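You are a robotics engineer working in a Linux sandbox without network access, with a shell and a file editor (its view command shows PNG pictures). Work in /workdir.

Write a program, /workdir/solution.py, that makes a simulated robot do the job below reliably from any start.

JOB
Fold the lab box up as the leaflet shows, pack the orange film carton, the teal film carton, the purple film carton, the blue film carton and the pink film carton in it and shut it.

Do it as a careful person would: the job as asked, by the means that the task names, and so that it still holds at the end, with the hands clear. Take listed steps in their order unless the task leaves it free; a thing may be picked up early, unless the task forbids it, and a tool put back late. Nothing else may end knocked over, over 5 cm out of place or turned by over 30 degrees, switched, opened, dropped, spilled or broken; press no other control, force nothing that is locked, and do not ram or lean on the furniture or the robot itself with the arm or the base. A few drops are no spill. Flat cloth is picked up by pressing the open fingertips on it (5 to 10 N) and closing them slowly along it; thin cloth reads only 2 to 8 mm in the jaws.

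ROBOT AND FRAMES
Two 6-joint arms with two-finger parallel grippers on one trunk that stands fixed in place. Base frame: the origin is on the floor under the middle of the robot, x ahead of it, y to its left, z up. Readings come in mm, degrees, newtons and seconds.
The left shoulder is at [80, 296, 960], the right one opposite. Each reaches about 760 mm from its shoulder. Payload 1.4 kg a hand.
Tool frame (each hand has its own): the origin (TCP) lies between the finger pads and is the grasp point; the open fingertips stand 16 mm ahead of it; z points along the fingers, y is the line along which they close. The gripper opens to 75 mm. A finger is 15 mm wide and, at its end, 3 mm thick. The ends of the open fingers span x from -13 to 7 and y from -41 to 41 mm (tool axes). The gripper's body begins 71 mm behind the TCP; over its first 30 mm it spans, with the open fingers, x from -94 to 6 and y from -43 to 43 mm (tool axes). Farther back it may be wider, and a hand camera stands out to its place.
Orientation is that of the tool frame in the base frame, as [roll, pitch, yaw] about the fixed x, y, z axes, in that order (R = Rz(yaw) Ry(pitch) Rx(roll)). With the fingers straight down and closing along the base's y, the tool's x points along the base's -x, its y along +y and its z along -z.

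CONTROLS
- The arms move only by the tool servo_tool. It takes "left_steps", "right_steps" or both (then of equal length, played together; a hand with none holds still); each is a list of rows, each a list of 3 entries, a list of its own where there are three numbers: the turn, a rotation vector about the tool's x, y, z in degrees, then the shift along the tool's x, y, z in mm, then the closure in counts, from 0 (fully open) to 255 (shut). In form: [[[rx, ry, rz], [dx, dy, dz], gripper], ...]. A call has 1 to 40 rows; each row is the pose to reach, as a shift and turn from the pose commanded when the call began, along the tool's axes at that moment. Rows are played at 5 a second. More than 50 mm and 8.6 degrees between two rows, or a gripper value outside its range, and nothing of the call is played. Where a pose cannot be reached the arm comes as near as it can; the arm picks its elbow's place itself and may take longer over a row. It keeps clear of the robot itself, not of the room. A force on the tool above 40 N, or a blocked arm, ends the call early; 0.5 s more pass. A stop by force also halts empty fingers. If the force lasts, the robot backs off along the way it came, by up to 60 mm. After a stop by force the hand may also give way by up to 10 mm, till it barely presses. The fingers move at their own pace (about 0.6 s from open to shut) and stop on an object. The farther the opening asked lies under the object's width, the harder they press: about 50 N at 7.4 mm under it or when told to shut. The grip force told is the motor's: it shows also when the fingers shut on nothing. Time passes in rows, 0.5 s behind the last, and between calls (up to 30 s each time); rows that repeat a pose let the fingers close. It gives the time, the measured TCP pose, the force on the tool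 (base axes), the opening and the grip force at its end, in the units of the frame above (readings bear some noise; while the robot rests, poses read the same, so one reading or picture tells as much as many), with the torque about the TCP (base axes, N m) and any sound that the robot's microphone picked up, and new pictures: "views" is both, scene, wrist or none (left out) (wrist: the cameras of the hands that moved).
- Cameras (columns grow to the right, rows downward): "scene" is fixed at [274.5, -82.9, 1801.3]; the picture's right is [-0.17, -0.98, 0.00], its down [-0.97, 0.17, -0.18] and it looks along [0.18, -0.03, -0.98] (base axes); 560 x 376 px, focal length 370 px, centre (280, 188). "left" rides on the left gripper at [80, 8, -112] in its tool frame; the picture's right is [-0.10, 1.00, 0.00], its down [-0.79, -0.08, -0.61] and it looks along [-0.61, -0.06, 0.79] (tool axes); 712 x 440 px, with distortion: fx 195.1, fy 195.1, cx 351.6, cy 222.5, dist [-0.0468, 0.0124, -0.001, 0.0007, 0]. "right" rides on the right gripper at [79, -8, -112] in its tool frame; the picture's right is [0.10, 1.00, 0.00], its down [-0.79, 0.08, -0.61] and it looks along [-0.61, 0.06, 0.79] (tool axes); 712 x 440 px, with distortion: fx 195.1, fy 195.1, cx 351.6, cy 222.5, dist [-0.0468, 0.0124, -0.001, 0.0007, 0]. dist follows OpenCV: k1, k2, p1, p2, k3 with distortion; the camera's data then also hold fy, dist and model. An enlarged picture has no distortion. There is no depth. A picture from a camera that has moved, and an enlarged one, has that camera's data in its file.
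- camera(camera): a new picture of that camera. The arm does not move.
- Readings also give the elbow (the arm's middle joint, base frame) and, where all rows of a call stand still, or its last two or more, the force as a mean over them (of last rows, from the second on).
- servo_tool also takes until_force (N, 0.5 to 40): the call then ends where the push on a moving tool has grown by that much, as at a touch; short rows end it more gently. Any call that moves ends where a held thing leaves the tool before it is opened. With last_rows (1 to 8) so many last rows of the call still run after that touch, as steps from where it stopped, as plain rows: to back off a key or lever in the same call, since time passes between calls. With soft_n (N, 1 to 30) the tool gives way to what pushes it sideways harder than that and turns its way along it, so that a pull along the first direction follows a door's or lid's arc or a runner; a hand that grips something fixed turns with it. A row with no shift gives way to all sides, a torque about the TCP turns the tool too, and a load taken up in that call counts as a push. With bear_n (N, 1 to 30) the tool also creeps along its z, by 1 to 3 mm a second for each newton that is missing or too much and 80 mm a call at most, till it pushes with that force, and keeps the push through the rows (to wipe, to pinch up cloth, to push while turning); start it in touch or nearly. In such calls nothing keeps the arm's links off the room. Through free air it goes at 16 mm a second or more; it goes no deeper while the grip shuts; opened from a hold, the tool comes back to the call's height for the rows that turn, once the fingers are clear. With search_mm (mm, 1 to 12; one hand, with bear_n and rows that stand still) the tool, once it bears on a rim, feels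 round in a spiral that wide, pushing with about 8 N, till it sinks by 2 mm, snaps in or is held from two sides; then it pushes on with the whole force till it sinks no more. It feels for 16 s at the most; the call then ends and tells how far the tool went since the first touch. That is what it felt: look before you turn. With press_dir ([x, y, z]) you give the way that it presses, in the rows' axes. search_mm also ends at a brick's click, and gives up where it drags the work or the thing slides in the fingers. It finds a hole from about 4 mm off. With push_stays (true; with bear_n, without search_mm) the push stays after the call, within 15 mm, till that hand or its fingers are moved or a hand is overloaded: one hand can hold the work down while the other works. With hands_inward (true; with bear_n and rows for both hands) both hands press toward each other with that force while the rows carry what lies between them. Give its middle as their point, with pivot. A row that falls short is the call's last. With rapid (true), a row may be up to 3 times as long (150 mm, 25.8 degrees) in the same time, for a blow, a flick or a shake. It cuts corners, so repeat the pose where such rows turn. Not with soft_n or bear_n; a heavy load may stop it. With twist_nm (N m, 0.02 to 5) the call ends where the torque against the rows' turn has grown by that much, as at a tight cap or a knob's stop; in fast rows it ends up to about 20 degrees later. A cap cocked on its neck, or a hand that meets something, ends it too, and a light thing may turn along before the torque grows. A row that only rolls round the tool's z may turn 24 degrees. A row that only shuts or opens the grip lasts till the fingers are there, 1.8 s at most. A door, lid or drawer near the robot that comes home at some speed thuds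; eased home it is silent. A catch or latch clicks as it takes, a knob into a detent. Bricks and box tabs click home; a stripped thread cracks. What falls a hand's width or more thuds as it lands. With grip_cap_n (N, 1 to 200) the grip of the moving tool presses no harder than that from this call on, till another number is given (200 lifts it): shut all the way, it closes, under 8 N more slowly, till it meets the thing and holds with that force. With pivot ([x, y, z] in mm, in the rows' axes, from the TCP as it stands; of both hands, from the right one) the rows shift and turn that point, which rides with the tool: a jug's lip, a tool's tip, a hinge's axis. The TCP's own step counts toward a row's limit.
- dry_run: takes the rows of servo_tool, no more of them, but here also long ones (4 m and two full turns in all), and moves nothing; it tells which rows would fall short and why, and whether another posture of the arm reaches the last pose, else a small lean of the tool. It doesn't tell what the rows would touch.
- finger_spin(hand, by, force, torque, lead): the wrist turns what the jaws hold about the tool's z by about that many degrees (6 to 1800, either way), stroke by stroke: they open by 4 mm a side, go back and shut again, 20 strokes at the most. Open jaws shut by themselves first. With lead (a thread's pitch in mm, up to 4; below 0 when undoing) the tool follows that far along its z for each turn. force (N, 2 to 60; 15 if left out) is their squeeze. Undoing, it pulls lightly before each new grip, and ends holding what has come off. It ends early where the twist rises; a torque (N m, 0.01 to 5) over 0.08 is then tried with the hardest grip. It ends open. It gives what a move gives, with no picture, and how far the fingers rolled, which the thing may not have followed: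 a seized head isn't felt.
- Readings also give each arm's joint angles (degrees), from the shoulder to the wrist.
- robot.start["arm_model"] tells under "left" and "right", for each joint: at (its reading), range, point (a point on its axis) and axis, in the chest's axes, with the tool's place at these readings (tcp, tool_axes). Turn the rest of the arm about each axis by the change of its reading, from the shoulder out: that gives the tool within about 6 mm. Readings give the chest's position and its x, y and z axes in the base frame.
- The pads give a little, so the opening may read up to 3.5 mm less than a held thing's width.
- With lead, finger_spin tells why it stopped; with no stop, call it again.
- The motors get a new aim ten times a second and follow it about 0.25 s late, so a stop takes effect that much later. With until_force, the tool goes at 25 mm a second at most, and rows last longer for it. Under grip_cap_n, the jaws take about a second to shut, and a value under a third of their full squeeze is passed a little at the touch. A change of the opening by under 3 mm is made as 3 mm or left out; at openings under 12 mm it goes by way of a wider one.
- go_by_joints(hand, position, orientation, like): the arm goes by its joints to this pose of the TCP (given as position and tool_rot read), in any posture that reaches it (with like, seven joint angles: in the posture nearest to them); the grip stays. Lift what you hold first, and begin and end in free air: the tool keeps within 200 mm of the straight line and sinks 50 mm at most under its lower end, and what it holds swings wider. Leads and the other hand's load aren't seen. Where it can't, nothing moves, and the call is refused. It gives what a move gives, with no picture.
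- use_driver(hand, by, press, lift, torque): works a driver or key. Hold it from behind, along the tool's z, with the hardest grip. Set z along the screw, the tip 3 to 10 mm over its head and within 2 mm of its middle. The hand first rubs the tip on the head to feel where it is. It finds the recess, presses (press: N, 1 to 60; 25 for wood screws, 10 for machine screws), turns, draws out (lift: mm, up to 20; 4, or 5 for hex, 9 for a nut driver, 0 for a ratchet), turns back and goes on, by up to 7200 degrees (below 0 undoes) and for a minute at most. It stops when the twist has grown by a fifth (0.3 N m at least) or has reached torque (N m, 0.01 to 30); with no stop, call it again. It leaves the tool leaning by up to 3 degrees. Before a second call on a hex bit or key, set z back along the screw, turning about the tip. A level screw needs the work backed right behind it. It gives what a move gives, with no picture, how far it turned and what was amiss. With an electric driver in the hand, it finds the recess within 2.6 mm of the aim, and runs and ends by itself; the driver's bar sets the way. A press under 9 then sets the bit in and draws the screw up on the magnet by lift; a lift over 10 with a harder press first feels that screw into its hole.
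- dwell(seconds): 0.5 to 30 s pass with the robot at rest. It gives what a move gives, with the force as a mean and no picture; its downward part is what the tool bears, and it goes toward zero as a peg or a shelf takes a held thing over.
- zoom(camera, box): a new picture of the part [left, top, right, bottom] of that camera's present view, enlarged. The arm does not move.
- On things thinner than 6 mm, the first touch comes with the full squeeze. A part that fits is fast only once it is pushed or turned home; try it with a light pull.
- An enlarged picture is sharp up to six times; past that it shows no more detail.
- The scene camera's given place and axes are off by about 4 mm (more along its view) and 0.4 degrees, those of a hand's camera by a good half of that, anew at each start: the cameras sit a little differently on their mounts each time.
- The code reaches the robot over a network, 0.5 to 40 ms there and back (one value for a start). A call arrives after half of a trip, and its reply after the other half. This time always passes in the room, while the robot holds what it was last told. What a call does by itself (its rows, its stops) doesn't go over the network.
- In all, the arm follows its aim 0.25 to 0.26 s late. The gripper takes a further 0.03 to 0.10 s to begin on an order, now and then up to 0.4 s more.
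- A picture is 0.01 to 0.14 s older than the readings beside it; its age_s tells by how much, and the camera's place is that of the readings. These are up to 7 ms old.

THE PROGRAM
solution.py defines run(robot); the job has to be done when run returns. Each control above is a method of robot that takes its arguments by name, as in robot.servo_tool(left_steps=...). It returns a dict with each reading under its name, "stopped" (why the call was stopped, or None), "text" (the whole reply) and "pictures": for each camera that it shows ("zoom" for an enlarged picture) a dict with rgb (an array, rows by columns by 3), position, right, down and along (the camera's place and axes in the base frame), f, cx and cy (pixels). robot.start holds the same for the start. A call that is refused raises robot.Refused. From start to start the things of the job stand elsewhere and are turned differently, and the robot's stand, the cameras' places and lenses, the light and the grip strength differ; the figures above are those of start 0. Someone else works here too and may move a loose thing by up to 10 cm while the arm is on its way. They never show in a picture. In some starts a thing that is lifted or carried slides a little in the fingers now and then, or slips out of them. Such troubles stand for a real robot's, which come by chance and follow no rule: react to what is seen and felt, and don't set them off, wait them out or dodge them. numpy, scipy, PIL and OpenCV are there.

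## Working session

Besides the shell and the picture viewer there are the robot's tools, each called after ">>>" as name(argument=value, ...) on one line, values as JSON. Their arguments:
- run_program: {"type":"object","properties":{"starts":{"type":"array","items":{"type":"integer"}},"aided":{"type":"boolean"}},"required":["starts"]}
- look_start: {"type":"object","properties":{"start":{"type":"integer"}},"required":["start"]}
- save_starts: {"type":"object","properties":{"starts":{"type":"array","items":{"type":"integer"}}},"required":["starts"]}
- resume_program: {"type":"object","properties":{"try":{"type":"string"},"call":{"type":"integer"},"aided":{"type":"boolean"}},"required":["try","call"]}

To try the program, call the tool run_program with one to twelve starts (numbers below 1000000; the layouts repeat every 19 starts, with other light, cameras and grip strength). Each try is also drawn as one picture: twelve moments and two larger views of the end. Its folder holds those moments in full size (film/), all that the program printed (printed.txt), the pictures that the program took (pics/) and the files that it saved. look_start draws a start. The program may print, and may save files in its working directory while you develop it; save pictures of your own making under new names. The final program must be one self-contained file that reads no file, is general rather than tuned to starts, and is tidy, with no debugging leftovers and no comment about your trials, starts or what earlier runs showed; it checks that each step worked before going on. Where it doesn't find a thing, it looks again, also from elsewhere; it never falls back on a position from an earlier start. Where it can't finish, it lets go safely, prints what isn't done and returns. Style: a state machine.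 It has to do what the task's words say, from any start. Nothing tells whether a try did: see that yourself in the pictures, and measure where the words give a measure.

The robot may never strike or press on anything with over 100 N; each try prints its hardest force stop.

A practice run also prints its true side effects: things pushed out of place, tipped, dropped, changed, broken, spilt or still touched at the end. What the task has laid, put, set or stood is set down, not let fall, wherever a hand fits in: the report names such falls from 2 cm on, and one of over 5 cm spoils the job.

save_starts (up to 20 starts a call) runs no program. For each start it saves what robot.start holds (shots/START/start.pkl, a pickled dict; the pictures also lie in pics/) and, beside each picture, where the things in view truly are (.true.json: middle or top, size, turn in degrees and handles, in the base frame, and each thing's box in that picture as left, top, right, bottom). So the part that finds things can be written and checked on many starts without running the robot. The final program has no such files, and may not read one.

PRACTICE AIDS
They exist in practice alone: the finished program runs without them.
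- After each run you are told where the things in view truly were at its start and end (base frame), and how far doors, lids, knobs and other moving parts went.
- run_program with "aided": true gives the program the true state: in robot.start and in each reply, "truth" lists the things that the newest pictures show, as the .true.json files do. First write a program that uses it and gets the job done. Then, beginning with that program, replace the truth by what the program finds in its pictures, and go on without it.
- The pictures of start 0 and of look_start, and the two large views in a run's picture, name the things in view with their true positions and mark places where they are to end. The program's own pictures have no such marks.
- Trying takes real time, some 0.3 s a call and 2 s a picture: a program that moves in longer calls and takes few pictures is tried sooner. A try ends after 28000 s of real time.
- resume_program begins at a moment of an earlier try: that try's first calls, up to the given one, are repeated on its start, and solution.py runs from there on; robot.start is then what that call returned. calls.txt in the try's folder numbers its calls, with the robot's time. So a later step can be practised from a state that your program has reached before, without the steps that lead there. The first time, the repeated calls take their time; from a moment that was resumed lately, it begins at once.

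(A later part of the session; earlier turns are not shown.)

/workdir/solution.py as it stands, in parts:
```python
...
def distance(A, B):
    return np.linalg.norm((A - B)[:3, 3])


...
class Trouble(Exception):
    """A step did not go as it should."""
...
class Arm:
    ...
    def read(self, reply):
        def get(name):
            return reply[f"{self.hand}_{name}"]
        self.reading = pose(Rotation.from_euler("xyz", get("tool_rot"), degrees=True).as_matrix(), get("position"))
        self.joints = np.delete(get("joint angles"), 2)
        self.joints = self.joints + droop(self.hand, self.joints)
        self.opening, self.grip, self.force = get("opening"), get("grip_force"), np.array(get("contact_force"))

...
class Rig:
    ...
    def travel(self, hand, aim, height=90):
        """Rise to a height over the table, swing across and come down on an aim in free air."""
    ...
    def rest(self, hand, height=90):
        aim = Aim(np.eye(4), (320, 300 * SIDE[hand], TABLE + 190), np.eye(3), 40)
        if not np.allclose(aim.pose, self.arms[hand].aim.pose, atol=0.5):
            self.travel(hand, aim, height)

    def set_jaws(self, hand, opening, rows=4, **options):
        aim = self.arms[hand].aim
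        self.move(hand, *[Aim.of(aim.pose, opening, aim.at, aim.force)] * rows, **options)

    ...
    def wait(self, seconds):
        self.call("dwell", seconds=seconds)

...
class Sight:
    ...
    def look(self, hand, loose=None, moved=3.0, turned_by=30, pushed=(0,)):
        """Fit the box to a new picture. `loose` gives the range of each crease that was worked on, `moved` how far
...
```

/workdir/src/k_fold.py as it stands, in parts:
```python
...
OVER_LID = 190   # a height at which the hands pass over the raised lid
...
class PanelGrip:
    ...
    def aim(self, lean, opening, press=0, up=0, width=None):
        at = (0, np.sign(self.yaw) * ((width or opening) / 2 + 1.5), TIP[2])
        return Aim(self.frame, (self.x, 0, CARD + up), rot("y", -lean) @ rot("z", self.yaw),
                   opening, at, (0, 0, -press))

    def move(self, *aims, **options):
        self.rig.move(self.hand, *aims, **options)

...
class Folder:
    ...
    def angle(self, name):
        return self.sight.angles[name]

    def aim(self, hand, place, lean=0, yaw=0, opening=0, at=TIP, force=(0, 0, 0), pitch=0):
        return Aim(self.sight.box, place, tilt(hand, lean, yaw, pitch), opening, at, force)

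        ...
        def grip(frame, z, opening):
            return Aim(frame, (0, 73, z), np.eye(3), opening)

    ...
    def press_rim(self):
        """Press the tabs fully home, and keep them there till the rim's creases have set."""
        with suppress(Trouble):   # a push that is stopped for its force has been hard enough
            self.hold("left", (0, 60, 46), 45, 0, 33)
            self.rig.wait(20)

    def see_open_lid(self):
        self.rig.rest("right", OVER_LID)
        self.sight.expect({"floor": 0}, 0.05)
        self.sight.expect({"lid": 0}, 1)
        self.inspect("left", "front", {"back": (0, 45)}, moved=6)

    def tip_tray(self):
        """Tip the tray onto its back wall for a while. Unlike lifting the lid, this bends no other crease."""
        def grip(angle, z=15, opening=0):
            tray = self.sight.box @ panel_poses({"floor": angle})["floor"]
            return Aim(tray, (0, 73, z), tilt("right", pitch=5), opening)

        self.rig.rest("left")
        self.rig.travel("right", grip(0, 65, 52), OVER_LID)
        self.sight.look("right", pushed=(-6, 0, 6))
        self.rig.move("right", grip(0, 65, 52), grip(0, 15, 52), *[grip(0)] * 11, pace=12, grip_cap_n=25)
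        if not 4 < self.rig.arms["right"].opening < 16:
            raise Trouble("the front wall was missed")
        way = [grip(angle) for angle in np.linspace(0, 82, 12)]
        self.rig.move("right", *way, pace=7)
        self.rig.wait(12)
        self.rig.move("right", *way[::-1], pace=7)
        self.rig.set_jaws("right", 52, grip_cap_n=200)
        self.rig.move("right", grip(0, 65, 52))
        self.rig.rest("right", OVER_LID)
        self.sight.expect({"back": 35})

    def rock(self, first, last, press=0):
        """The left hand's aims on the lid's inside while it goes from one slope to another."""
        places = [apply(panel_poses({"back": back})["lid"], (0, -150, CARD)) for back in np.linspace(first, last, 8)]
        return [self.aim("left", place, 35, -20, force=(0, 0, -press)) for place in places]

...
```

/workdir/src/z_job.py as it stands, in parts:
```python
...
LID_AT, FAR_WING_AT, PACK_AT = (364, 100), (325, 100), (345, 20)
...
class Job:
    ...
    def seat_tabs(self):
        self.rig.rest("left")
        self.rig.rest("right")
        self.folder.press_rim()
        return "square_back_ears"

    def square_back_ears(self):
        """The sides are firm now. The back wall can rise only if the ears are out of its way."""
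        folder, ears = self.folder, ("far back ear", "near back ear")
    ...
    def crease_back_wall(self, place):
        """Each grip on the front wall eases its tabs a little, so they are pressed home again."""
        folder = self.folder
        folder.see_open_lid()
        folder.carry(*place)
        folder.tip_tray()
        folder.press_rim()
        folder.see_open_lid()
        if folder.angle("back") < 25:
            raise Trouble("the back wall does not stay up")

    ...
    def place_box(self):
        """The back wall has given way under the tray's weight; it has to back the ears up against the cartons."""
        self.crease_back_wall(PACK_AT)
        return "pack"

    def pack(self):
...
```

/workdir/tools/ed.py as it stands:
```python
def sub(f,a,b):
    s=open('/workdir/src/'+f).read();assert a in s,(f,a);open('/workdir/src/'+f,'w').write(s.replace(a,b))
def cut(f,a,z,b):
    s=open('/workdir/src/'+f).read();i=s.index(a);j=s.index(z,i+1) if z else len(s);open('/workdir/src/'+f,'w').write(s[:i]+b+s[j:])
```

```bash
cd /workdir && cat > /tmp/e.py <<'E'
exec(open('/workdir/tools/ed.py').read())
cut('k_fold.py','''        self.rig.rest("left")
        self.rig.travel("right", grip(0, 65, 52)''','    def rock(self','''        rig, arm = self.rig, self.rig.arms["right"]
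        rig.rest("left")
        rig.travel("right", grip(0, 65, 52), OVER_LID)
        self.sight.look("right", pushed=(-6, 0, 6))
        rig.move("right", grip(0, 65, 52), grip(0, 15, 52), *[grip(0)] * 11, pace=12, grip_cap_n=25)
        if not 4 < arm.opening < 16:
            raise Trouble("the front wall was missed")
        way = [grip(angle) for angle in np.linspace(0, 82, 12)]
        with suppress(Trouble):   # however far it got, the tray is lowered again
            rig.move("right", *way, pace=7)
            rig.wait(12)
        if arm.opening < 4:
            raise Trouble("the tray has slipped out")
        reached = np.argmin([distance(aim.pose, arm.pose) for aim in way])
        rig.move("right", *way[reached::-1], pace=7)
        rig.set_jaws("right", 52, grip_cap_n=200)
        rig.move("right", grip(0, 65, 52))

''')
sub('z_job.py','''        folder.press_rim()
        folder.see_open_lid()
        if folder.angle("back") < 25:
            raise Trouble("the back wall does not stay up")
''','''        folder.see_open_lid()
        if folder.angle("back") < 25:
            raise Trouble("the back wall does not stay up")
        folder.press_rim()
''')
sub('z_job.py','''        self.crease_back_wall(PACK_AT)
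''','''        self.crease_back_wall(PACK_AT)
        self.folder.see_open_lid()
''')
E
python3 /tmp/e.py; cat tools/wrap.py; python3 tools/wrap.py; cat src/[a-z]_*.py > solution.py; python3 -m py_compile solution.py; python3 -m pyflakes solution.py 2>&1 | head; awk 'length>120' solution.py | head; wc solution.py; sed -n 1,40p solution.py; cat src/m_pack.py
```

```text
# wraps lines over 120 columns in src/[a-z]_*.py at the shallowest break inside brackets
import glob,ast,tokenize,io
W=120
def once(s,skip):
    L=s.split('\n');stack=[];c={};prev=None
    for t in tokenize.generate_tokens(io.StringIO(s).readline):
        r,col=t.start
        if stack and prev and prev.end[0]==r and len(L[r-1])>W and t.type not in(tokenize.COMMENT,tokenize.NL) and col<=W and col>stack[-1]+12:
            k={'for':0,'if':.2,'else':.2,'or':.1,'and':.1,'+':.8,'-':.9,'@':.9,'&':.8,'|':.8}.get(t.string) if prev.string!=',' else .5
            if k is not None and prev.string not in '([{': c.setdefault(r,[]).append((len(stack)+k+3*(stack[-1]+len(L[r-1])-col>W),abs(col-(stack[-1]+len(L[r-1])-col)-15),col,stack[-1]))
        if t.type==tokenize.OP and t.string in '([{': stack.append(col+1)
        if t.type==tokenize.OP and t.string in ')]}': stack.pop()
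        prev=t
    for r in sorted(c):
        if '   # ' in L[r-1]: continue
        _,_,col,ind=min(c[r]);l=L[r-1];L[r-1]=l[:col].rstrip()+'\n'+' '*ind+l[col:];return '\n'.join(L)
for f in sorted(glob.glob('/workdir/src/[a-z]_*.py')):
    s0=s=open(f).read()
    while (n:=once(s,0)): s=n
    assert ast.dump(ast.parse(s))==ast.dump(ast.parse(s0));open(f,'w').write(s)
    for l in s.split('\n'):
        if len(l)>W: print(f[13:],l)
python3.13: No module named pyflakes
  2108  12904 107369 solution.py
"""Folds the lab box from its flat blank, packs the five film cartons in it and shuts it.

A model of the box is fitted to the hand cameras' pictures. It gives the box's place, the angle of
each crease and the errors of both arms. The state machine, Job, is at the end of the file.
Lengths are in mm, angles in degrees and forces in N.
"""

from contextlib import suppress
from itertools import islice, product

import cv2
import numpy as np
from scipy.ndimage import binary_opening
from scipy.optimize import least_squares
from scipy.spatial import ConvexHull
from scipy.spatial.transform import Rotation

TABLE = 740.0
HANDS = ("left", "right")
SIDE = {"left": 1, "right": -1}


# ---------------------------------------------------------------- poses and arm kinematics

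def rot(axis, degrees):
    c, s = np.cos(np.radians(degrees)), np.sin(np.radians(degrees))
    return np.array({"x": [[1, 0, 0], [0, c, -s], [0, s, c]],
                     "y": [[c, 0, s], [0, 1, 0], [-s, 0, c]],
                     "z": [[c, -s, 0], [s, c, 0], [0, 0, 1]]}[axis], float)


def pose(rotation=np.eye(3), position=(0, 0, 0)):
    T = np.eye(4)
    T[:3, :3], T[:3, 3] = rotation, position
    return T


def shift(x, y, z):
    return pose(position=(x, y, z))



# ---------------------------------------------------------------- handling the cartons

ROBOT_FRONT = np.array([(x, y, z) for x in (130, 166) for y in range(-600, 601, 10) for z in (817, 841, 865)], float)
STEEPEST_PRESS = 42   # the pitch up to which the fingertips touch with their pads
# In the box, in the order of packing: where a carton is lowered, where it is slid to, and its yaw.
PLACES = {LONG: [((-30, -15), (-44, -33), 90), ((30, -15), (44, -33), 90), ((0, -15), (0, -33), 90)],
          SHORT: [((22, 33), (32, 31), 0), ((-38, 33), (-32, 31), 0)]}


def corners_of(name, T):
    return apply(T, CUBE * CARTONS[name][0])


def hand_fits(arm, T, opening, obstacles):
    """Whether the arm reaches a pose, and the hand is clear there of the table and of these points."""
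    return (arm.reaches(T) and apply(T, [(112, -24, -100), (112, 24, -100)])[:, 2].min() > TABLE + 16
            and not any_inside(hand_solids(T, opening, True), obstacles))


def tip_height(T, opening):
    """How high the lowest corner of the fingertips is over the table."""
    return apply(T, list(product((7, -8), (-opening / 2 - 2, opening / 2 + 2), TIP[2:])))[:, 2].min() - TABLE


def awkwardness(pitch, lean, along):
    return abs(pitch) + 3 * abs(lean) + 2 * abs(along)


class Grasp:
    """A way to hold a carton: the tool's pose in the carton's frame."""

    def __init__(self, size, hand, flip, hold, gap):
        pitch, lean, along = hold
        self.kind = hand, flip, hold
        self.hand, self.opening, self.exact = hand, size[1] + gap + abs(lean) / 3, awkwardness(*hold) <= 15
        T = Aim(np.eye(4), (along, 0, 0), rot("z", flip) @ rot("x", lean) @ rot("y", -pitch), 0, (0, 0, 9)).pose
        clearance = 3 if not self.exact else size[2] - (21 if size == LONG else 18)
        self.pose = shift(0, 0, clearance - tip_height(on_table(0, 0) @ T, size[1])) @ T
        self.approach = (size[2] - clearance + 14) / -T[2, 2]
        self.cost = awkwardness(*hold) + 3 * (24 - gap)


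HOLDS = [(pitch, lean, along)
         for pitch, lean, along in product((0, 15, 28, 38, -15, -25), (0, 9, -9, 17, -17), (0, 16, -16))
         if awkwardness(pitch, lean, along) <= 55]
GRASPS = {size: sorted((Grasp(size, *choice) for choice in product(HANDS, (0, 180), HOLDS, (24, 12))),
                       key=lambda grasp: grasp.cost)
          for size in (LONG, SHORT)}


class Packer:
    # The left hand's places, yaws and pitches for looking over the table, and for looking behind things.
    SURVEY = (((340, 100, 1000), 0, 8), ((400, 190, 980), 0, 25), ((420, 60, 930), 0, 25))
    SIDEWAYS = (((300, 220, 935), 70, 0), ((480, 60, 935), 70, 12),
                ((520, 200, 935), 70, 12), ((520, 200, 935), -70, 12))

    def __init__(self, rig, sight):
        self.rig, self.sight = rig, sight
        self.cartons, self.table = {}, None
        self.packed = {}   # for each carton in the box, its entry of PLACES
        self.load = None   # the hand, the carton in it and the carton's pose in the tool's frame
        self.lost, self.handled, self.misses = set(CARTONS), [], []

    def camera_view(self, hand):
        arm = self.rig.arms[hand]
        return self.rig.picture(hand), arm.pose @ arm.mount

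    def survey_aims(self, hand, stations=SURVEY):
        return [Aim(np.eye(4), np.multiply(place, (1, SIDE[hand], 1)), tilt(hand, 0, *turn), WIDEST)
                for place, *turn in stations]

    def take_turn(self, hand):
        self.rig.rest(other_hand(hand), self.clear_height())

    def clear_height(self):
        return max(edge_points(self.sight.state)[:, 2].max() - TABLE + 35, 90)

    def search(self, views=()):
        """Find the lost cartons: in these views, else by looking over the table, else from the sides as well."""
        views = list(views)
        for stations in ((), self.SURVEY, self.SIDEWAYS):
            for hand in HANDS if self.lost and stations else ():
                self.take_turn(hand)
                for aim in self.survey_aims(hand, stations):
                    self.rig.travel(hand, aim, self.clear_height())
                    views.append(self.camera_view(hand))
            for name in [name for name in CARTONS if name in self.lost]:
                in_place = name in self.packed and any(shows_top(*view, name, self.cartons[name]) for view in views)
                T = self.cartons[name] if in_place else find_carton(views, name)
                if T is not None:
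                    if name in self.packed and distance(T, self.cartons[name]) > 20:
                        del self.packed[name]
                    self.cartons[name] = T
                    self.lost.remove(name)
        if self.lost:
            raise Trouble(f"the {min(self.lost)} carton is not to be seen")

    def obstacles(self, name, state=None):
        """Points on all that a hand must not touch while it works on this carton, with the box in that state."""
        state = self.sight.state if state is None else state
        lid = apply(panel_places(state)[PANEL_NAMES.index("lid")],
                    list(product(range(-60, 61, 20), range(-250, -100, 20), [CARD])))
        return np.vstack([ROBOT_FRONT, self.table.obstacles, edge_points(state)[::2], lid,
                          *[apply(T, TOP * CARTONS[other][0]) for other, T in self.cartons.items() if other != name]])

    def grasps(self, name):
        """All but those that have missed this carton too often."""
        return [grasp for grasp in GRASPS[CARTONS[name][0]] if self.misses.count((name, grasp.kind)) < 3]

    def fits(self, grasp, T, obstacles, opening=None):
        tool = T @ grasp.pose
        return all(hand_fits(self.rig.arms[grasp.hand], U, opening or grasp.opening, obstacles)
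                   for U in (tool, shift(0, 0, 30) @ tool, tool @ shift(0, 0, -grasp.approach)))

    def free_spots(self, name, barred, near):
        """Poses on the bare table, outside the barred cells and off the other cartons; the nearest first."""
        others = footprint([corners_of(other, T) for other, T in self.cartons.items() if other != name])
        free, spots = np.uint8(self.table.free & ~barred & ~widened(others, 14)), []
        for yaw in range(-90, 90, 15):
            shape = footprint([corners_of(name, pose(rot("z", yaw)))], np.full(2, -12 * CELL), (25, 25))
            room = cv2.erode(free, np.uint8(shape))[::3, ::3] > 0
            spots += [(x, y, yaw) for x, y, _ in GRID[::3, ::3][room]]
        return [on_table(*spot) for spot in sorted(spots, key=near)]

    def handy(self, name, open_box):
        """A test of whether a hand could take a carton from a pose into the box, once that is in this state."""
        size, obstacles = CARTONS[name][0], self.obstacles(name, open_box)
        inside = on_table(*open_box[PLACE]) @ pose(rot("z", PLACES[size][0][2]))
        grasps = [grasp for grasp in GRASPS[size] if grasp.exact and grasp.cost < 20
                  and self.rig.arms[grasp.hand].reaches(inside @ grasp.pose)]
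        return lambda T: any(self.fits(grasp, T, obstacles) for grasp in grasps)

    def plan_move(self, name, barred, open_box):
        """A grasp, and a free spot that is handy for packing."""
        size, T, obstacles = CARTONS[name][0], self.cartons[name], self.obstacles(name)
        handy = self.handy(name, open_box)
        for grasp in islice((grasp for grasp in self.grasps(name) if self.fits(grasp, T, obstacles)), 8):
            x, y, _ = arm_base(grasp.hand)
            spots = self.free_spots(name, barred | (GRID[..., 1] * SIDE[grasp.hand] < -150),
                                    lambda spot: np.hypot(spot[0] - x, spot[1] - y)
                                    + 0.5 * np.hypot(*(spot[:2] - T[:2, 3])))
            for spot in spots[:400]:
                if self.fits(grasp, spot, obstacles, size[1] + 12) and handy(spot):
                    return grasp, spot
        return None

    def plan_drag(self, name):
        """For a carton that no grasp reaches: a hand, its pose with the fingertips on the carton's top, and a way
        to drag it. The way runs about along the carton, which would roll if it were dragged sideways."""
        size, T, obstacles = CARTONS[name][0], self.cartons[name], self.obstacles(name)

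        def graspable(way):
            return any(self.fits(grasp, shift(*way) @ T, obstacles) for grasp in GRASPS[size])

        if graspable(np.zeros(3)):
            return None
        hand = "left" if T[1, 3] > 0 else "right"
        ahead = unit((T[:3, 3] - arm_base(hand)) * (1, 1, 0))
        yaws = np.degrees(np.arctan2(ahead[1], ahead[0])) + np.array([0, 12, -12, 25, -25, 40, -40])
        turns = [rot("z", yaw) @ rot("y", -pitch)
                 for pitch, yaw in product((20, 32, 38, STEEPEST_PRESS, 45, 47.5, 50), yaws)
                 if pitch <= STEEPEST_PRESS or abs(wrap(yaw - yaw_of(T), 180)) < 72 - size[1]]
        ways = [T[:3, :3] @ rot("z", aside) @ (length, 0, 0) for aside in (0, 17, -17, 35, -35)
                for length in (100, 70, 45, -45, -70, -100)]
        ways = [way for way in sorted(ways, key=ahead.dot) if self.table.top[footprint([[T[:3, 3] + way]])].any()]
        for way, turn in product([*filter(graspable, ways), *[way for way in ways if way @ ahead < -20]], turns):
            tool = Aim(np.eye(4), apply(T, (0, 0, size[2])), turn, 0, TIP_EDGE).pose
            steps = [shift(*way * s) for s in np.linspace(0, 1, 5)]
            if (all(hand_fits(self.rig.arms[hand], step @ tool, 0, obstacles) for step in steps)
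                    and not any_inside(np.array([solid(corners_of(name, step @ T), 3) for step in steps[1:]]),
                                       obstacles - (0, 0, 10))):
                return hand, tool, way
        return None

    def next_place(self, name):
        return next(place for place in PLACES[CARTONS[name][0]] if place not in self.packed.values())

    def place_in_box(self, name):
        *places, yaw = self.packed.get(name) or self.next_place(name)
        return [self.sight.box @ pose(rot("z", yaw), (*place, CARD)) for place in places]

    def plan_packing(self, name):
        """A grasp that also fits into the box, and the half turn that the carton is to get there."""
        size, obstacles, places = CARTONS[name][0], self.obstacles(name), self.place_in_box(name)
        for grasp, turn in product(self.grasps(name), (pose(), pose(rot("z", 180)))):
            if (grasp.exact and self.fits(grasp, self.cartons[name], obstacles)
                    and self.fits(grasp, shift(0, 0, 25) @ places[0] @ turn, obstacles, size[1])
                    and all(self.rig.arms[grasp.hand].reaches(place @ turn @ grasp.pose, 5) for place in places)):
                return grasp, turn
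        return None

    def settle(self, hand, T, opening):
        """Move to a pose, and make up for what the readings then show to be missing."""
        arm, missing = self.rig.arms[hand], np.zeros(3)
        for _ in range(3):
            self.rig.move(hand, Aim.of(shift(*missing) @ T, opening), pace=10)
            error = apply(T, TIP) - apply(arm.pose, TIP)
            if np.linalg.norm(error[:2]) < 1.5:
                break
            missing += 0.8 * error
        return shift(missing[0], missing[1], 0)

    def look_closely(self, hand, name):
        """Measure a carton under the hand anew, and note which others have been moved. Returns whether it was seen."""
        view, found = self.camera_view(hand), False
        for other, known in self.cartons.items():
            like, T = max((sighting for sighting in sightings(*view, other) if distance(sighting[1], known) < 130),
                          key=lambda sighting: sighting[0], default=(0, known))
            if like > 0.4 if other == name else like > 0.7 and distance(T, known) > 25 and other not in self.packed:
                self.cartons[other] = T if T[:3, 0] @ known[:3, 0] > 0 else T @ pose(rot("z", 180))
                found |= other == name
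        return found

    def approach(self, hand, name, tool, opening):
        """Bring a hand near its pose at a carton and look, if need be also from the sides of that place.
        Returns whether the carton still lies about as it did."""
        planned, arm, height = self.cartons[name], self.rig.arms[hand], self.clear_height()
        near = arm.raised(tool @ shift(0, 0, -50), 70)
        self.handled.append(name)
        self.take_turn(hand)
        for T in (near, *[arm.raised(near @ shift(x, y, 0), height) for x, y in ((-50, 0), (0, 55), (0, -55))]):
            self.rig.travel(hand, Aim.of(T, opening if T is near else WIDEST), height)
            if self.look_closely(hand, name):
                break
        else:
            self.lost.add(name)
            return False
        if T is not near:
            self.rig.travel(hand, Aim.of(near, opening), height)
        return distance(self.cartons[name], planned) < 12 and abs(yaw_of(inverse(planned) @ self.cartons[name])) < 12

    def pull(self, name, hand, tool, way):
        """Drag a carton under shut fingertips. If they slant too much to take it along, they pinch its top instead."""
        def on(s, up, press=0, pull=0, opening=0):
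            return Aim.of(shift(*way * s + (0, 0, up)) @ tool, opening, TIP_EDGE, pull * unit(way) - (0, 0, press))

        planned, rig = self.cartons[name], self.rig
        if not self.approach(hand, name, tool, WIDEST):
            return
        tool = shift(*(self.cartons[name] - planned)[:3, 3]) @ tool
        tool = self.settle(hand, on(0, 15).pose, 0) @ tool
        self.lost.add(name)
        rig.move(hand, on(0, -3), on(0, -3, 2), pace=4)
        if -tool[2, 2] > np.cos(np.radians(STEEPEST_PRESS + 1)):
            rig.move(hand, on(0, -3, 4), on(0.1, -3, 4, 2), on(1, -3, 4, 2), on(1, 0), on(1, 20), pace=4)
        else:
            top = tip_height(rig.arms[hand].pose, 0) - CARTONS[name][0][2]
            rig.move(hand, on(0, top + 8), *[on(0, top + 8, opening=WIDEST)] * 4,
                     on(0, top - 15, opening=WIDEST), pace=4)
            rig.set_jaws(hand, 0, rows=10, grip_cap_n=8)
            with suppress(Trouble):
                rig.move(hand, on(1, top - 12), pace=4)
            rig.set_jaws(hand, WIDEST, grip_cap_n=200)
        self.lost.remove(name)
        self.cartons[name] = shift(*way) @ self.cartons[name]
        self.approach(hand, name, on(1, 0).pose, WIDEST)

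    def pick(self, name, grasp):
        """Take a carton up. Returns False if it no longer lies as planned."""
        hand, arm = grasp.hand, self.rig.arms[grasp.hand]
        self.misses.append((name, grasp.kind))
        if not self.approach(hand, name, self.cartons[name] @ grasp.pose, grasp.opening):
            return False
        tool = self.cartons[name] @ grasp.pose
        tool = self.settle(hand, tool @ shift(0, 0, -grasp.approach), grasp.opening) @ tool
        self.rig.move(hand, *[Aim.of(shift(0, 0, -down) @ tool, grasp.opening)
                              for down in (0, *[tip_height(tool, grasp.opening) + 12] * 2)], pace=6)
        table = tip_height(arm.pose, grasp.opening) + 1   # where the readings put the table under the fingertips
        if table > 14:
            return False
        self.rig.move(hand, Aim.of(shift(0, 0, table) @ tool, grasp.opening), pace=4)
        self.rig.set_jaws(hand, 0, rows=8, grip_cap_n=8)
        width = CARTONS[name][0][1]
        if not width - 5 < arm.opening < width + 9:
            self.rig.set_jaws(hand, grasp.opening, grip_cap_n=200)
            return False
        held = inverse(shift(0, 0, arm.pose[2, 3] - arm.aim.pose[2, 3]) @ grasp.pose)
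        self.load, self.misses = (hand, name, held), []
        self.rig.move(hand, Aim.of(shift(0, 0, 30) @ arm.aim.pose, 0), Aim.of(arm.raised(arm.aim.pose, 70), 0), pace=10)
        self.in_hand(hand, name, held)
        return True

    def in_hand(self, hand, name, held):
        """Measure how far a carton has slid across the fingers, or out of them."""
        arm, picture = self.rig.arms[hand], self.rig.picture(hand)
        if arm.opening < 15:
            raise Trouble(f"the {name} carton slipped out")
        for _, shapes in colour_patches(picture, name)[-1:]:
            like, (slid, sunk) = fit_carton(picture, arm.mount, name, shapes, lambda p: held @ shift(p[0], 0, -p[1]),
                                            [(0.1, 0.1), (0.1, 15)])
            if like > 0.55 and sunk > -8:
                return held @ shift(slid, 0, 3 - sunk if sunk > 11 else 0)
        return held

    def put(self, hand, name, held, lowered, final):
        """Lower a held carton, slide it to its final pose and let go. Returns False if it comes down on something."""
        arm, tool = self.rig.arms[hand], inverse(held)
        lead = self.settle(hand, shift(0, 0, 52 if lowered is not final else 30) @ lowered @ tool, 0)
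        self.rig.move(hand, Aim.of(lead @ shift(0, 0, 4) @ lowered @ tool, 0), pace=6)
        if arm.pose[2, 3] - arm.aim.pose[2, 3] > 10:
            return False
        self.rig.move(hand, *[Aim.of(lead @ shift(0, 0, up) @ final @ tool, 0) for up in (3, -4, -4)], pace=4)
        self.load, self.cartons[name] = None, final
        self.rig.set_jaws(hand, arm.opening + 7, grip_cap_n=200)
        self.rig.move(hand, Aim.of(shift(0, 0, 35) @ arm.aim.pose, arm.aim.opening), pace=7)
        return True

    def lay_down(self, spot):
        hand, name, held = self.load
        self.rig.travel(hand, Aim.of(self.rig.arms[hand].raised(spot @ inverse(held), 70), 0), self.clear_height())
        if not self.put(hand, name, self.in_hand(hand, name, held), spot, spot):
            raise Trouble(f"the {name} carton came down on something")

    def unload(self):
        """After trouble: lay a carton that is still held back where it lay, or note that it is lost."""
        if self.load:
            hand, name, _ = self.load
            arm = self.rig.arms[hand]
            self.lost.add(name)
            try:
                self.rig.set_jaws(hand, 0, rows=8)
                if arm.opening > 20:
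                    self.lay_down(self.cartons[name])
            finally:
                self.load = None

    def move(self, name, barred, open_box):
        """Try to lay a carton where it is handy, off the barred cells. Returns False if there is no way to."""
        plan = self.plan_move(name, barred, open_box)
        if plan and self.pick(name, plan[0]):
            self.lay_down(plan[1])
        return bool(plan)

    def pack(self, name):
        """Try to pack a carton. Returns False if there is no way to."""
        plan = self.plan_packing(name)
        if plan and self.pick(name, plan[0]):
            self.lay_in(plan[1])
        return bool(plan)

    def drag(self, name):
        """Try to drag a carton nearer. Returns False if there is no way to, or no need."""
        plan = self.plan_drag(name)
        if plan:
            self.pull(name, *plan)
        return bool(plan)

    def lay_in(self, turn):
        hand, name, held = self.load
        for frontward in (0, 5, 9):
            over = self.rig.arms[hand].raised(self.place_in_box(name)[0] @ turn @ inverse(held), 90)
            self.rig.travel(hand, Aim.of(over, 0), self.clear_height())
            self.sight.look(hand)
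            held, (lowered, final) = self.in_hand(hand, name, held), self.place_in_box(name)
            if self.put(hand, name, held, shift(0, frontward, 0) @ lowered @ turn, final @ turn):
                self.packed[name] = self.next_place(name)
                return self.check_box(hand)
        raise Trouble(f"the {name} carton does not go in")

    def check_box(self, hand):
        """Look into the box. A carton that is not seen in its place there is to be sought."""
        self.rig.move(hand, Aim.of(self.rig.arms[hand].raised(self.rig.arms[hand].aim.pose, 100), WIDEST))
        view = self.sight.look(hand, pushed=(-5, 0, 5, 10))
        for name in list(self.packed) if view else ():
            self.cartons[name] = self.place_in_box(name)[1]
            if not shows_top(view.picture, view.camera(self.sight.state), name, self.cartons[name]):
                self.lost.add(name)
```

```bash
cd /workdir && cp solution.py view/final_v4.py && python3 -m py_compile solution.py && wc -l solution.py && cat src/[a-z]_*.py | diff - solution.py && echo same && ls runs | tail -5
```

```text
2108 solution.py
same
153_start286
153_start287
153_start288
153_start289
154_start289
```

>>> run_program(starts=[290,291,292,293,294,295,296,297,298,299,300,301])

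```text
start 290: the program ran to its end; ended at 2141 s after 953 calls; force stops 0; side effects: none; picture: runs/155_start290/film.png
truly, at the start (base frame, mm): lab box middle [328.0, 95.0, 741.0], turned 176.0 degrees; orange film carton middle [562.0, 38.0, 754.0], turned 94.0 degrees; lab box inside top [328.0, 93.0, 743.0], turned 176.0 degrees; teal film carton middle [519.0, -58.0, 754.0], turned 64.0 degrees; purple film carton middle [525.0, 155.0, 754.0], turned 114.0 degrees; blue film carton middle [514.0, -151.0, 758.0], turned -91.0 degrees; pink film carton middle [354.0, -290.0, 758.0], turned -5.0 degrees; lab box front wall middle [336.0, 196.0, 741.0], turned to -0.0 degrees (shut 90.0, open 0.0); lab box wall top middle [338.0, 223.0, 741.0], turned to -0.0 degrees (shut 90.0, open 0.0); lab box inner wall middle [340.0, 250.0, 741.0], turned to 0.0 degrees (shut 90.0, open 0.0); lab box left front ear middle [441.0, 190.0, 741.0], turned to -0.0 degrees (shut 90.0, open 0.0); lab box left side middle [434.0, 87.0, 741.0], turned to -0.0 degrees (shut 90.0, open 0.0); lab box right front ear middle [230.0, 205.0, 741.0], turned to -0.0 degrees (shut 90.0, open 0.0); lab box right side middle [223.0, 103.0, 741.0], turned to -0.0 degrees (shut 90.0, open 0.0); lab box back wall middle [321.0, -5.0, 741.0], turned to -0.0 degrees (shut 90.0, open 0.0); lab box left back ear middle [426.0, -13.0, 741.0], turned to 0.0 degrees (shut 90.0, open 0.0)
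truly, at the end (base frame, mm): lab box middle [348.0, 21.0, 741.0], turned 180.0 degrees; lab box inside top [348.0, 20.0, 743.0], turned 180.0 degrees; yellow-dotted cap middle [315.0, 425.0, 746.0], turned 90.0 degrees; blue-dotted cap middle [410.0, 425.0, 746.0], turned 90.0 degrees; lab box wall top middle [349.0, 95.0, 789.0], turned to 93.5 degrees (shut 90.0, open 0.0); lab box front wall middle [349.0, 98.0, 766.0], turned to 89.4 degrees (shut 90.0, open 0.0); lab box right front ear middle [297.0, 95.0, 766.0], turned to 89.6 degrees (shut 90.0, open 0.0); green-taped lens middle [315.0, 515.0, 773.0], turned -105.0 degrees; lab box inner wall middle [349.0, 91.0, 765.0], turned to 85.6 degrees (shut 90.0, open 0.0); green-dotted cap middle [220.0, 485.0, 746.0], turned 90.0 degrees; white-taped lens middle [415.0, 515.0, 776.0], turned -95.0 degrees; lab box back wall middle [348.0, -56.0, 766.0], turned to 87.5 degrees (shut 90.0, open 0.0); lab box left back ear middle [402.0, -53.0, 766.0], turned to 89.4 degrees (shut 90.0, open 0.0); lab box lid middle [348.0, 14.0, 786.0], turned to 95.1 degrees (shut 90.0, open 0.0); lab box right side middle [267.0, 22.0, 766.0], turned to 89.7 degrees (shut 90.0, open 0.0); lab box right lid wing middle [272.0, 17.0, 768.0], turned to 92.1 degrees (shut 90.0, open 0.0)
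truly, parts that move: lab box front wall turns from 90 (shut) to 0 (open) degrees: -0 at the start, -0.1 to 90.6 on the way, 89.4 at the end; lab box wall top turns from 90 (shut) to 0 (open) degrees: -0 at the start, -0.4 to 95 on the way, 93.5 at the end; lab box inner wall turns from 90 (shut) to 0 (open) degrees: 0 at the start, 0 to 126.5 on the way, 85.6 at the end; lab box left front ear turns from 90 (shut) to 0 (open) degrees: -0 at the start, -27.9 to 139.4 on the way, 89.6 at the end; lab box left side turns from 90 (shut) to 0 (open) degrees: -0 at the start, -0 to 146.5 on the way, 89.7 at the end; lab box right front ear turns from 90 (shut) to 0 (open) degrees: -0 at the start, -27.3 to 146.9 on the way, 89.6 at the end; lab box right side turns from 90 (shut) to 0 (open) degrees: -0 at the start, -0 to 145.9 on the way, 89.7 at the end; lab box back wall turns from 90 (shut) to 0 (open) degrees: -0 at the start, -0.1 to 90.5 on the way, 87.5 at the end
The box is folded, packed and shut.

start 291: the program ran to its end; ended at 2189 s after 974 calls; force stops 1, the hardest at 40 N; side effects: none; picture: runs/155_start291/film.png
truly, at the start (base frame, mm): lab box middle [313.0, 24.0, 741.0], turned 175.0 degrees; orange film carton middle [551.0, 254.0, 754.0], turned -63.0 degrees; lab box inside top [313.0, 22.0, 743.0], turned 175.0 degrees; teal film carton middle [584.0, 156.0, 754.0], turned 174.0 degrees; purple film carton middle [489.0, 42.0, 754.0], turned 46.0 degrees; blue film carton middle [552.0, -253.0, 758.0], turned 40.0 degrees; pink film carton middle [502.0, -74.0, 758.0], turned 38.0 degrees; lab box back wall middle [305.0, -76.0, 741.0], turned to -0.0 degrees (shut 90.0, open 0.0); lab box lid middle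 [297.0, -172.0, 741.0], turned to 0.0 degrees (shut 90.0, open 0.0); lab box left back ear middle [410.0, -84.0, 741.0], turned to 0.0 degrees (shut 90.0, open 0.0); green-taped lens middle [315.0, 515.0, 773.0], turned -105.0 degrees; lab box left lid wing middle [392.0, -182.0, 741.0], turned to 0.0 degrees (shut 90.0, open 0.0); lab box right back ear middle [200.0, -67.0, 741.0], turned to 0.0 degrees (shut 90.0, open 0.0); lab box right lid wing middle [202.0, -167.0, 741.0], turned to 0.0 degrees (shut 90.0, open 0.0); green-dotted cap middle [220.0, 485.0, 746.0], turned 90.0 degrees; lab box left side middle [418.0, 16.0, 741.0], turned to -0.0 degrees (shut 90.0, open 0.0)
truly, at the end (base frame, mm): lab box middle [349.0, 24.0, 741.0], turned -179.0 degrees; lab box inside top [349.0, 23.0, 743.0], turned -179.0 degrees; blue-dotted cap middle [410.0, 425.0, 746.0], turned 90.0 degrees; lab box wall top middle [348.0, 98.0, 789.0], turned to 92.4 degrees (shut 90.0, open 0.0); lab box front wall middle [348.0, 101.0, 766.0], turned to 89.4 degrees (shut 90.0, open 0.0); green-taped lens middle [315.0, 515.0, 773.0], turned -105.0 degrees; lab box inner wall middle [348.0, 94.0, 766.0], turned to 86.8 degrees (shut 90.0, open 0.0); lab box lid flap middle [348.0, 89.0, 763.0], turned to 84.5 degrees (shut 90.0, open 0.0); green-dotted cap middle [220.0, 485.0, 746.0], turned 90.0 degrees; white-taped lens middle [415.0, 515.0, 776.0], turned -95.0 degrees; lab box back wall middle [350.0, -53.0, 766.0], turned to 87.6 degrees (shut 90.0, open 0.0); lab box left back ear middle [405.0, -48.0, 766.0], turned to 89.4 degrees (shut 90.0, open 0.0); lab box lid middle [349.0, 17.0, 786.0], turned to 95.1 degrees (shut 90.0, open 0.0); lab box right side middle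 [267.0, 23.0, 766.0], turned to 89.7 degrees (shut 90.0, open 0.0); lab box right lid wing middle [273.0, 18.0, 768.0], turned to 93.0 degrees (shut 90.0, open 0.0); lab box left side middle [430.0, 26.0, 766.0], turned to 89.7 degrees (shut 90.0, open 0.0)
truly, parts that move: lab box back wall turns from 90 (shut) to 0 (open) degrees: -0 at the start, -0.1 to 90.6 on the way, 87.6 at the end; lab box lid turns from 90 (shut) to 0 (open) degrees: 0 at the start, -0.7 to 95.1 on the way, 95.1 at the end; lab box left back ear turns from 90 (shut) to 0 (open) degrees: 0 at the start, -26.5 to 154.1 on the way, 89.4 at the end; lab box left lid wing turns from 90 (shut) to 0 (open) degrees: 0 at the start, 0 to 158.7 on the way, 94.4 at the end; lab box right back ear turns from 90 (shut) to 0 (open) degrees: 0 at the start, -27.9 to 152.6 on the way, 89.4 at the end; lab box right lid wing turns from 90 (shut) to 0 (open) degrees: 0 at the start, 0 to 156.5 on the way, 93 at the end; lab box left side turns from 90 (shut) to 0 (open) degrees: -0 at the start, -0 to 145.6 on the way, 89.7 at the end; lab box inner wall turns from 90 (shut) to 0 (open) degrees: 0 at the start, 0 to 125.4 on the way, 86.8 at the end
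The box is folded, packed and shut.

start 292: the program ran to its end; ended at 2178 s after 949 calls; force stops 0; side effects: none; picture: runs/155_start292/film.png
truly, at the start (base frame, mm): lab box middle [327.0, 110.0, 741.0], turned -168.0 degrees; orange film carton middle [585.0, 394.0, 754.0], turned 154.0 degrees; lab box inside top [327.0, 109.0, 743.0], turned -168.0 degrees; teal film carton middle [626.0, 60.0, 754.0], turned -79.0 degrees; purple film carton middle [541.0, 175.0, 754.0], turned 90.0 degrees; blue film carton middle [546.0, 16.0, 758.0], turned -84.0 degrees; pink film carton middle [519.0, 98.0, 758.0], turned 169.0 degrees; lab box wall top middle [299.0, 236.0, 741.0], turned to -0.0 degrees (shut 90.0, open 0.0); lab box front wall middle [305.0, 209.0, 741.0], turned to -0.0 degrees (shut 90.0, open 0.0); lab box right back ear middle [245.0, -10.0, 741.0], turned to 0.0 degrees (shut 90.0, open 0.0); lab box inner wall middle [293.0, 262.0, 741.0], turned to 0.0 degrees (shut 90.0, open 0.0); lab box right lid wing middle [276.0, -105.0, 741.0], turned to 0.0 degrees (shut 90.0, open 0.0); lab box left front ear middle [408.0, 233.0, 741.0], turned to -0.0 degrees (shut 90.0, open 0.0); lab box back wall middle [348.0, 12.0, 741.0], turned to -0.0 degrees (shut 90.0, open 0.0); lab box lid middle [369.0, -81.0, 741.0], turned to 0.0 degrees (shut 90.0, open 0.0); lab box right front ear middle [202.0, 188.0, 741.0], turned to -0.0 degrees (shut 90.0, open 0.0)
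truly, at the end (base frame, mm): lab box middle [348.0, 9.0, 741.0], turned -179.0 degrees; lab box inside top [348.0, 8.0, 743.0], turned -179.0 degrees; lab box wall top middle [347.0, 83.0, 789.0], turned to 94.3 degrees (shut 90.0, open 0.0); lab box front wall middle [347.0, 86.0, 766.0], turned to 89.4 degrees (shut 90.0, open 0.0); lab box inner wall middle [347.0, 79.0, 765.0], turned to 84.9 degrees (shut 90.0, open 0.0); lab box back wall middle [350.0, -68.0, 766.0], turned to 87.5 degrees (shut 90.0, open 0.0); lab box left back ear middle [404.0, -63.0, 766.0], turned to 89.4 degrees (shut 90.0, open 0.0); lab box lid middle [348.0, 2.0, 786.0], turned to 95.1 degrees (shut 90.0, open 0.0); lab box right side middle [267.0, 8.0, 766.0], turned to 89.8 degrees (shut 90.0, open 0.0); lab box right lid wing middle [271.0, 3.0, 768.0], turned to 89.8 degrees (shut 90.0, open 0.0); lab box left side middle [430.0, 11.0, 766.0], turned to 89.7 degrees (shut 90.0, open 0.0); lab box left lid wing middle [425.0, 6.0, 768.0], turned to 91.5 degrees (shut 90.0, open 0.0); blue-dotted cap middle [460.0, 575.0, 746.0], turned 90.0 degrees; green-dotted cap middle [270.0, 635.0, 746.0], turned 90.0 degrees; green-taped lens middle [365.0, 665.0, 773.0], turned -105.0 degrees; white-taped lens middle [465.0, 665.0, 776.0], turned -95.0 degrees
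truly, parts that move: lab box wall top turns from 90 (shut) to 0 (open) degrees: -0 at the start, -0 to 97.3 on the way, 94.3 at the end; lab box front wall turns from 90 (shut) to 0 (open) degrees: -0 at the start, -0.1 to 90.6 on the way, 89.4 at the end; lab box right back ear turns from 90 (shut) to 0 (open) degrees: 0 at the start, -27.9 to 154.9 on the way, 89.4 at the end; lab box inner wall turns from 90 (shut) to 0 (open) degrees: 0 at the start, 0 to 109 on the way, 84.9 at the end; lab box right lid wing turns from 90 (shut) to 0 (open) degrees: 0 at the start, 0 to 155.2 on the way, 89.8 at the end; lab box left front ear turns from 90 (shut) to 0 (open) degrees: -0 at the start, -36.4 to 139.6 on the way, 89.6 at the end; lab box back wall turns from 90 (shut) to 0 (open) degrees: -0 at the start, -0.1 to 90.5 on the way, 87.5 at the end; lab box lid turns from 90 (shut) to 0 (open) degrees: 0 at the start, -0.8 to 95.1 on the way, 95.1 at the end
The box is folded, packed and shut.

start 293: the program ran to its end; ended at 2161 s after 1000 calls; force stops 0; side effects: none; picture: runs/155_start293/film.png
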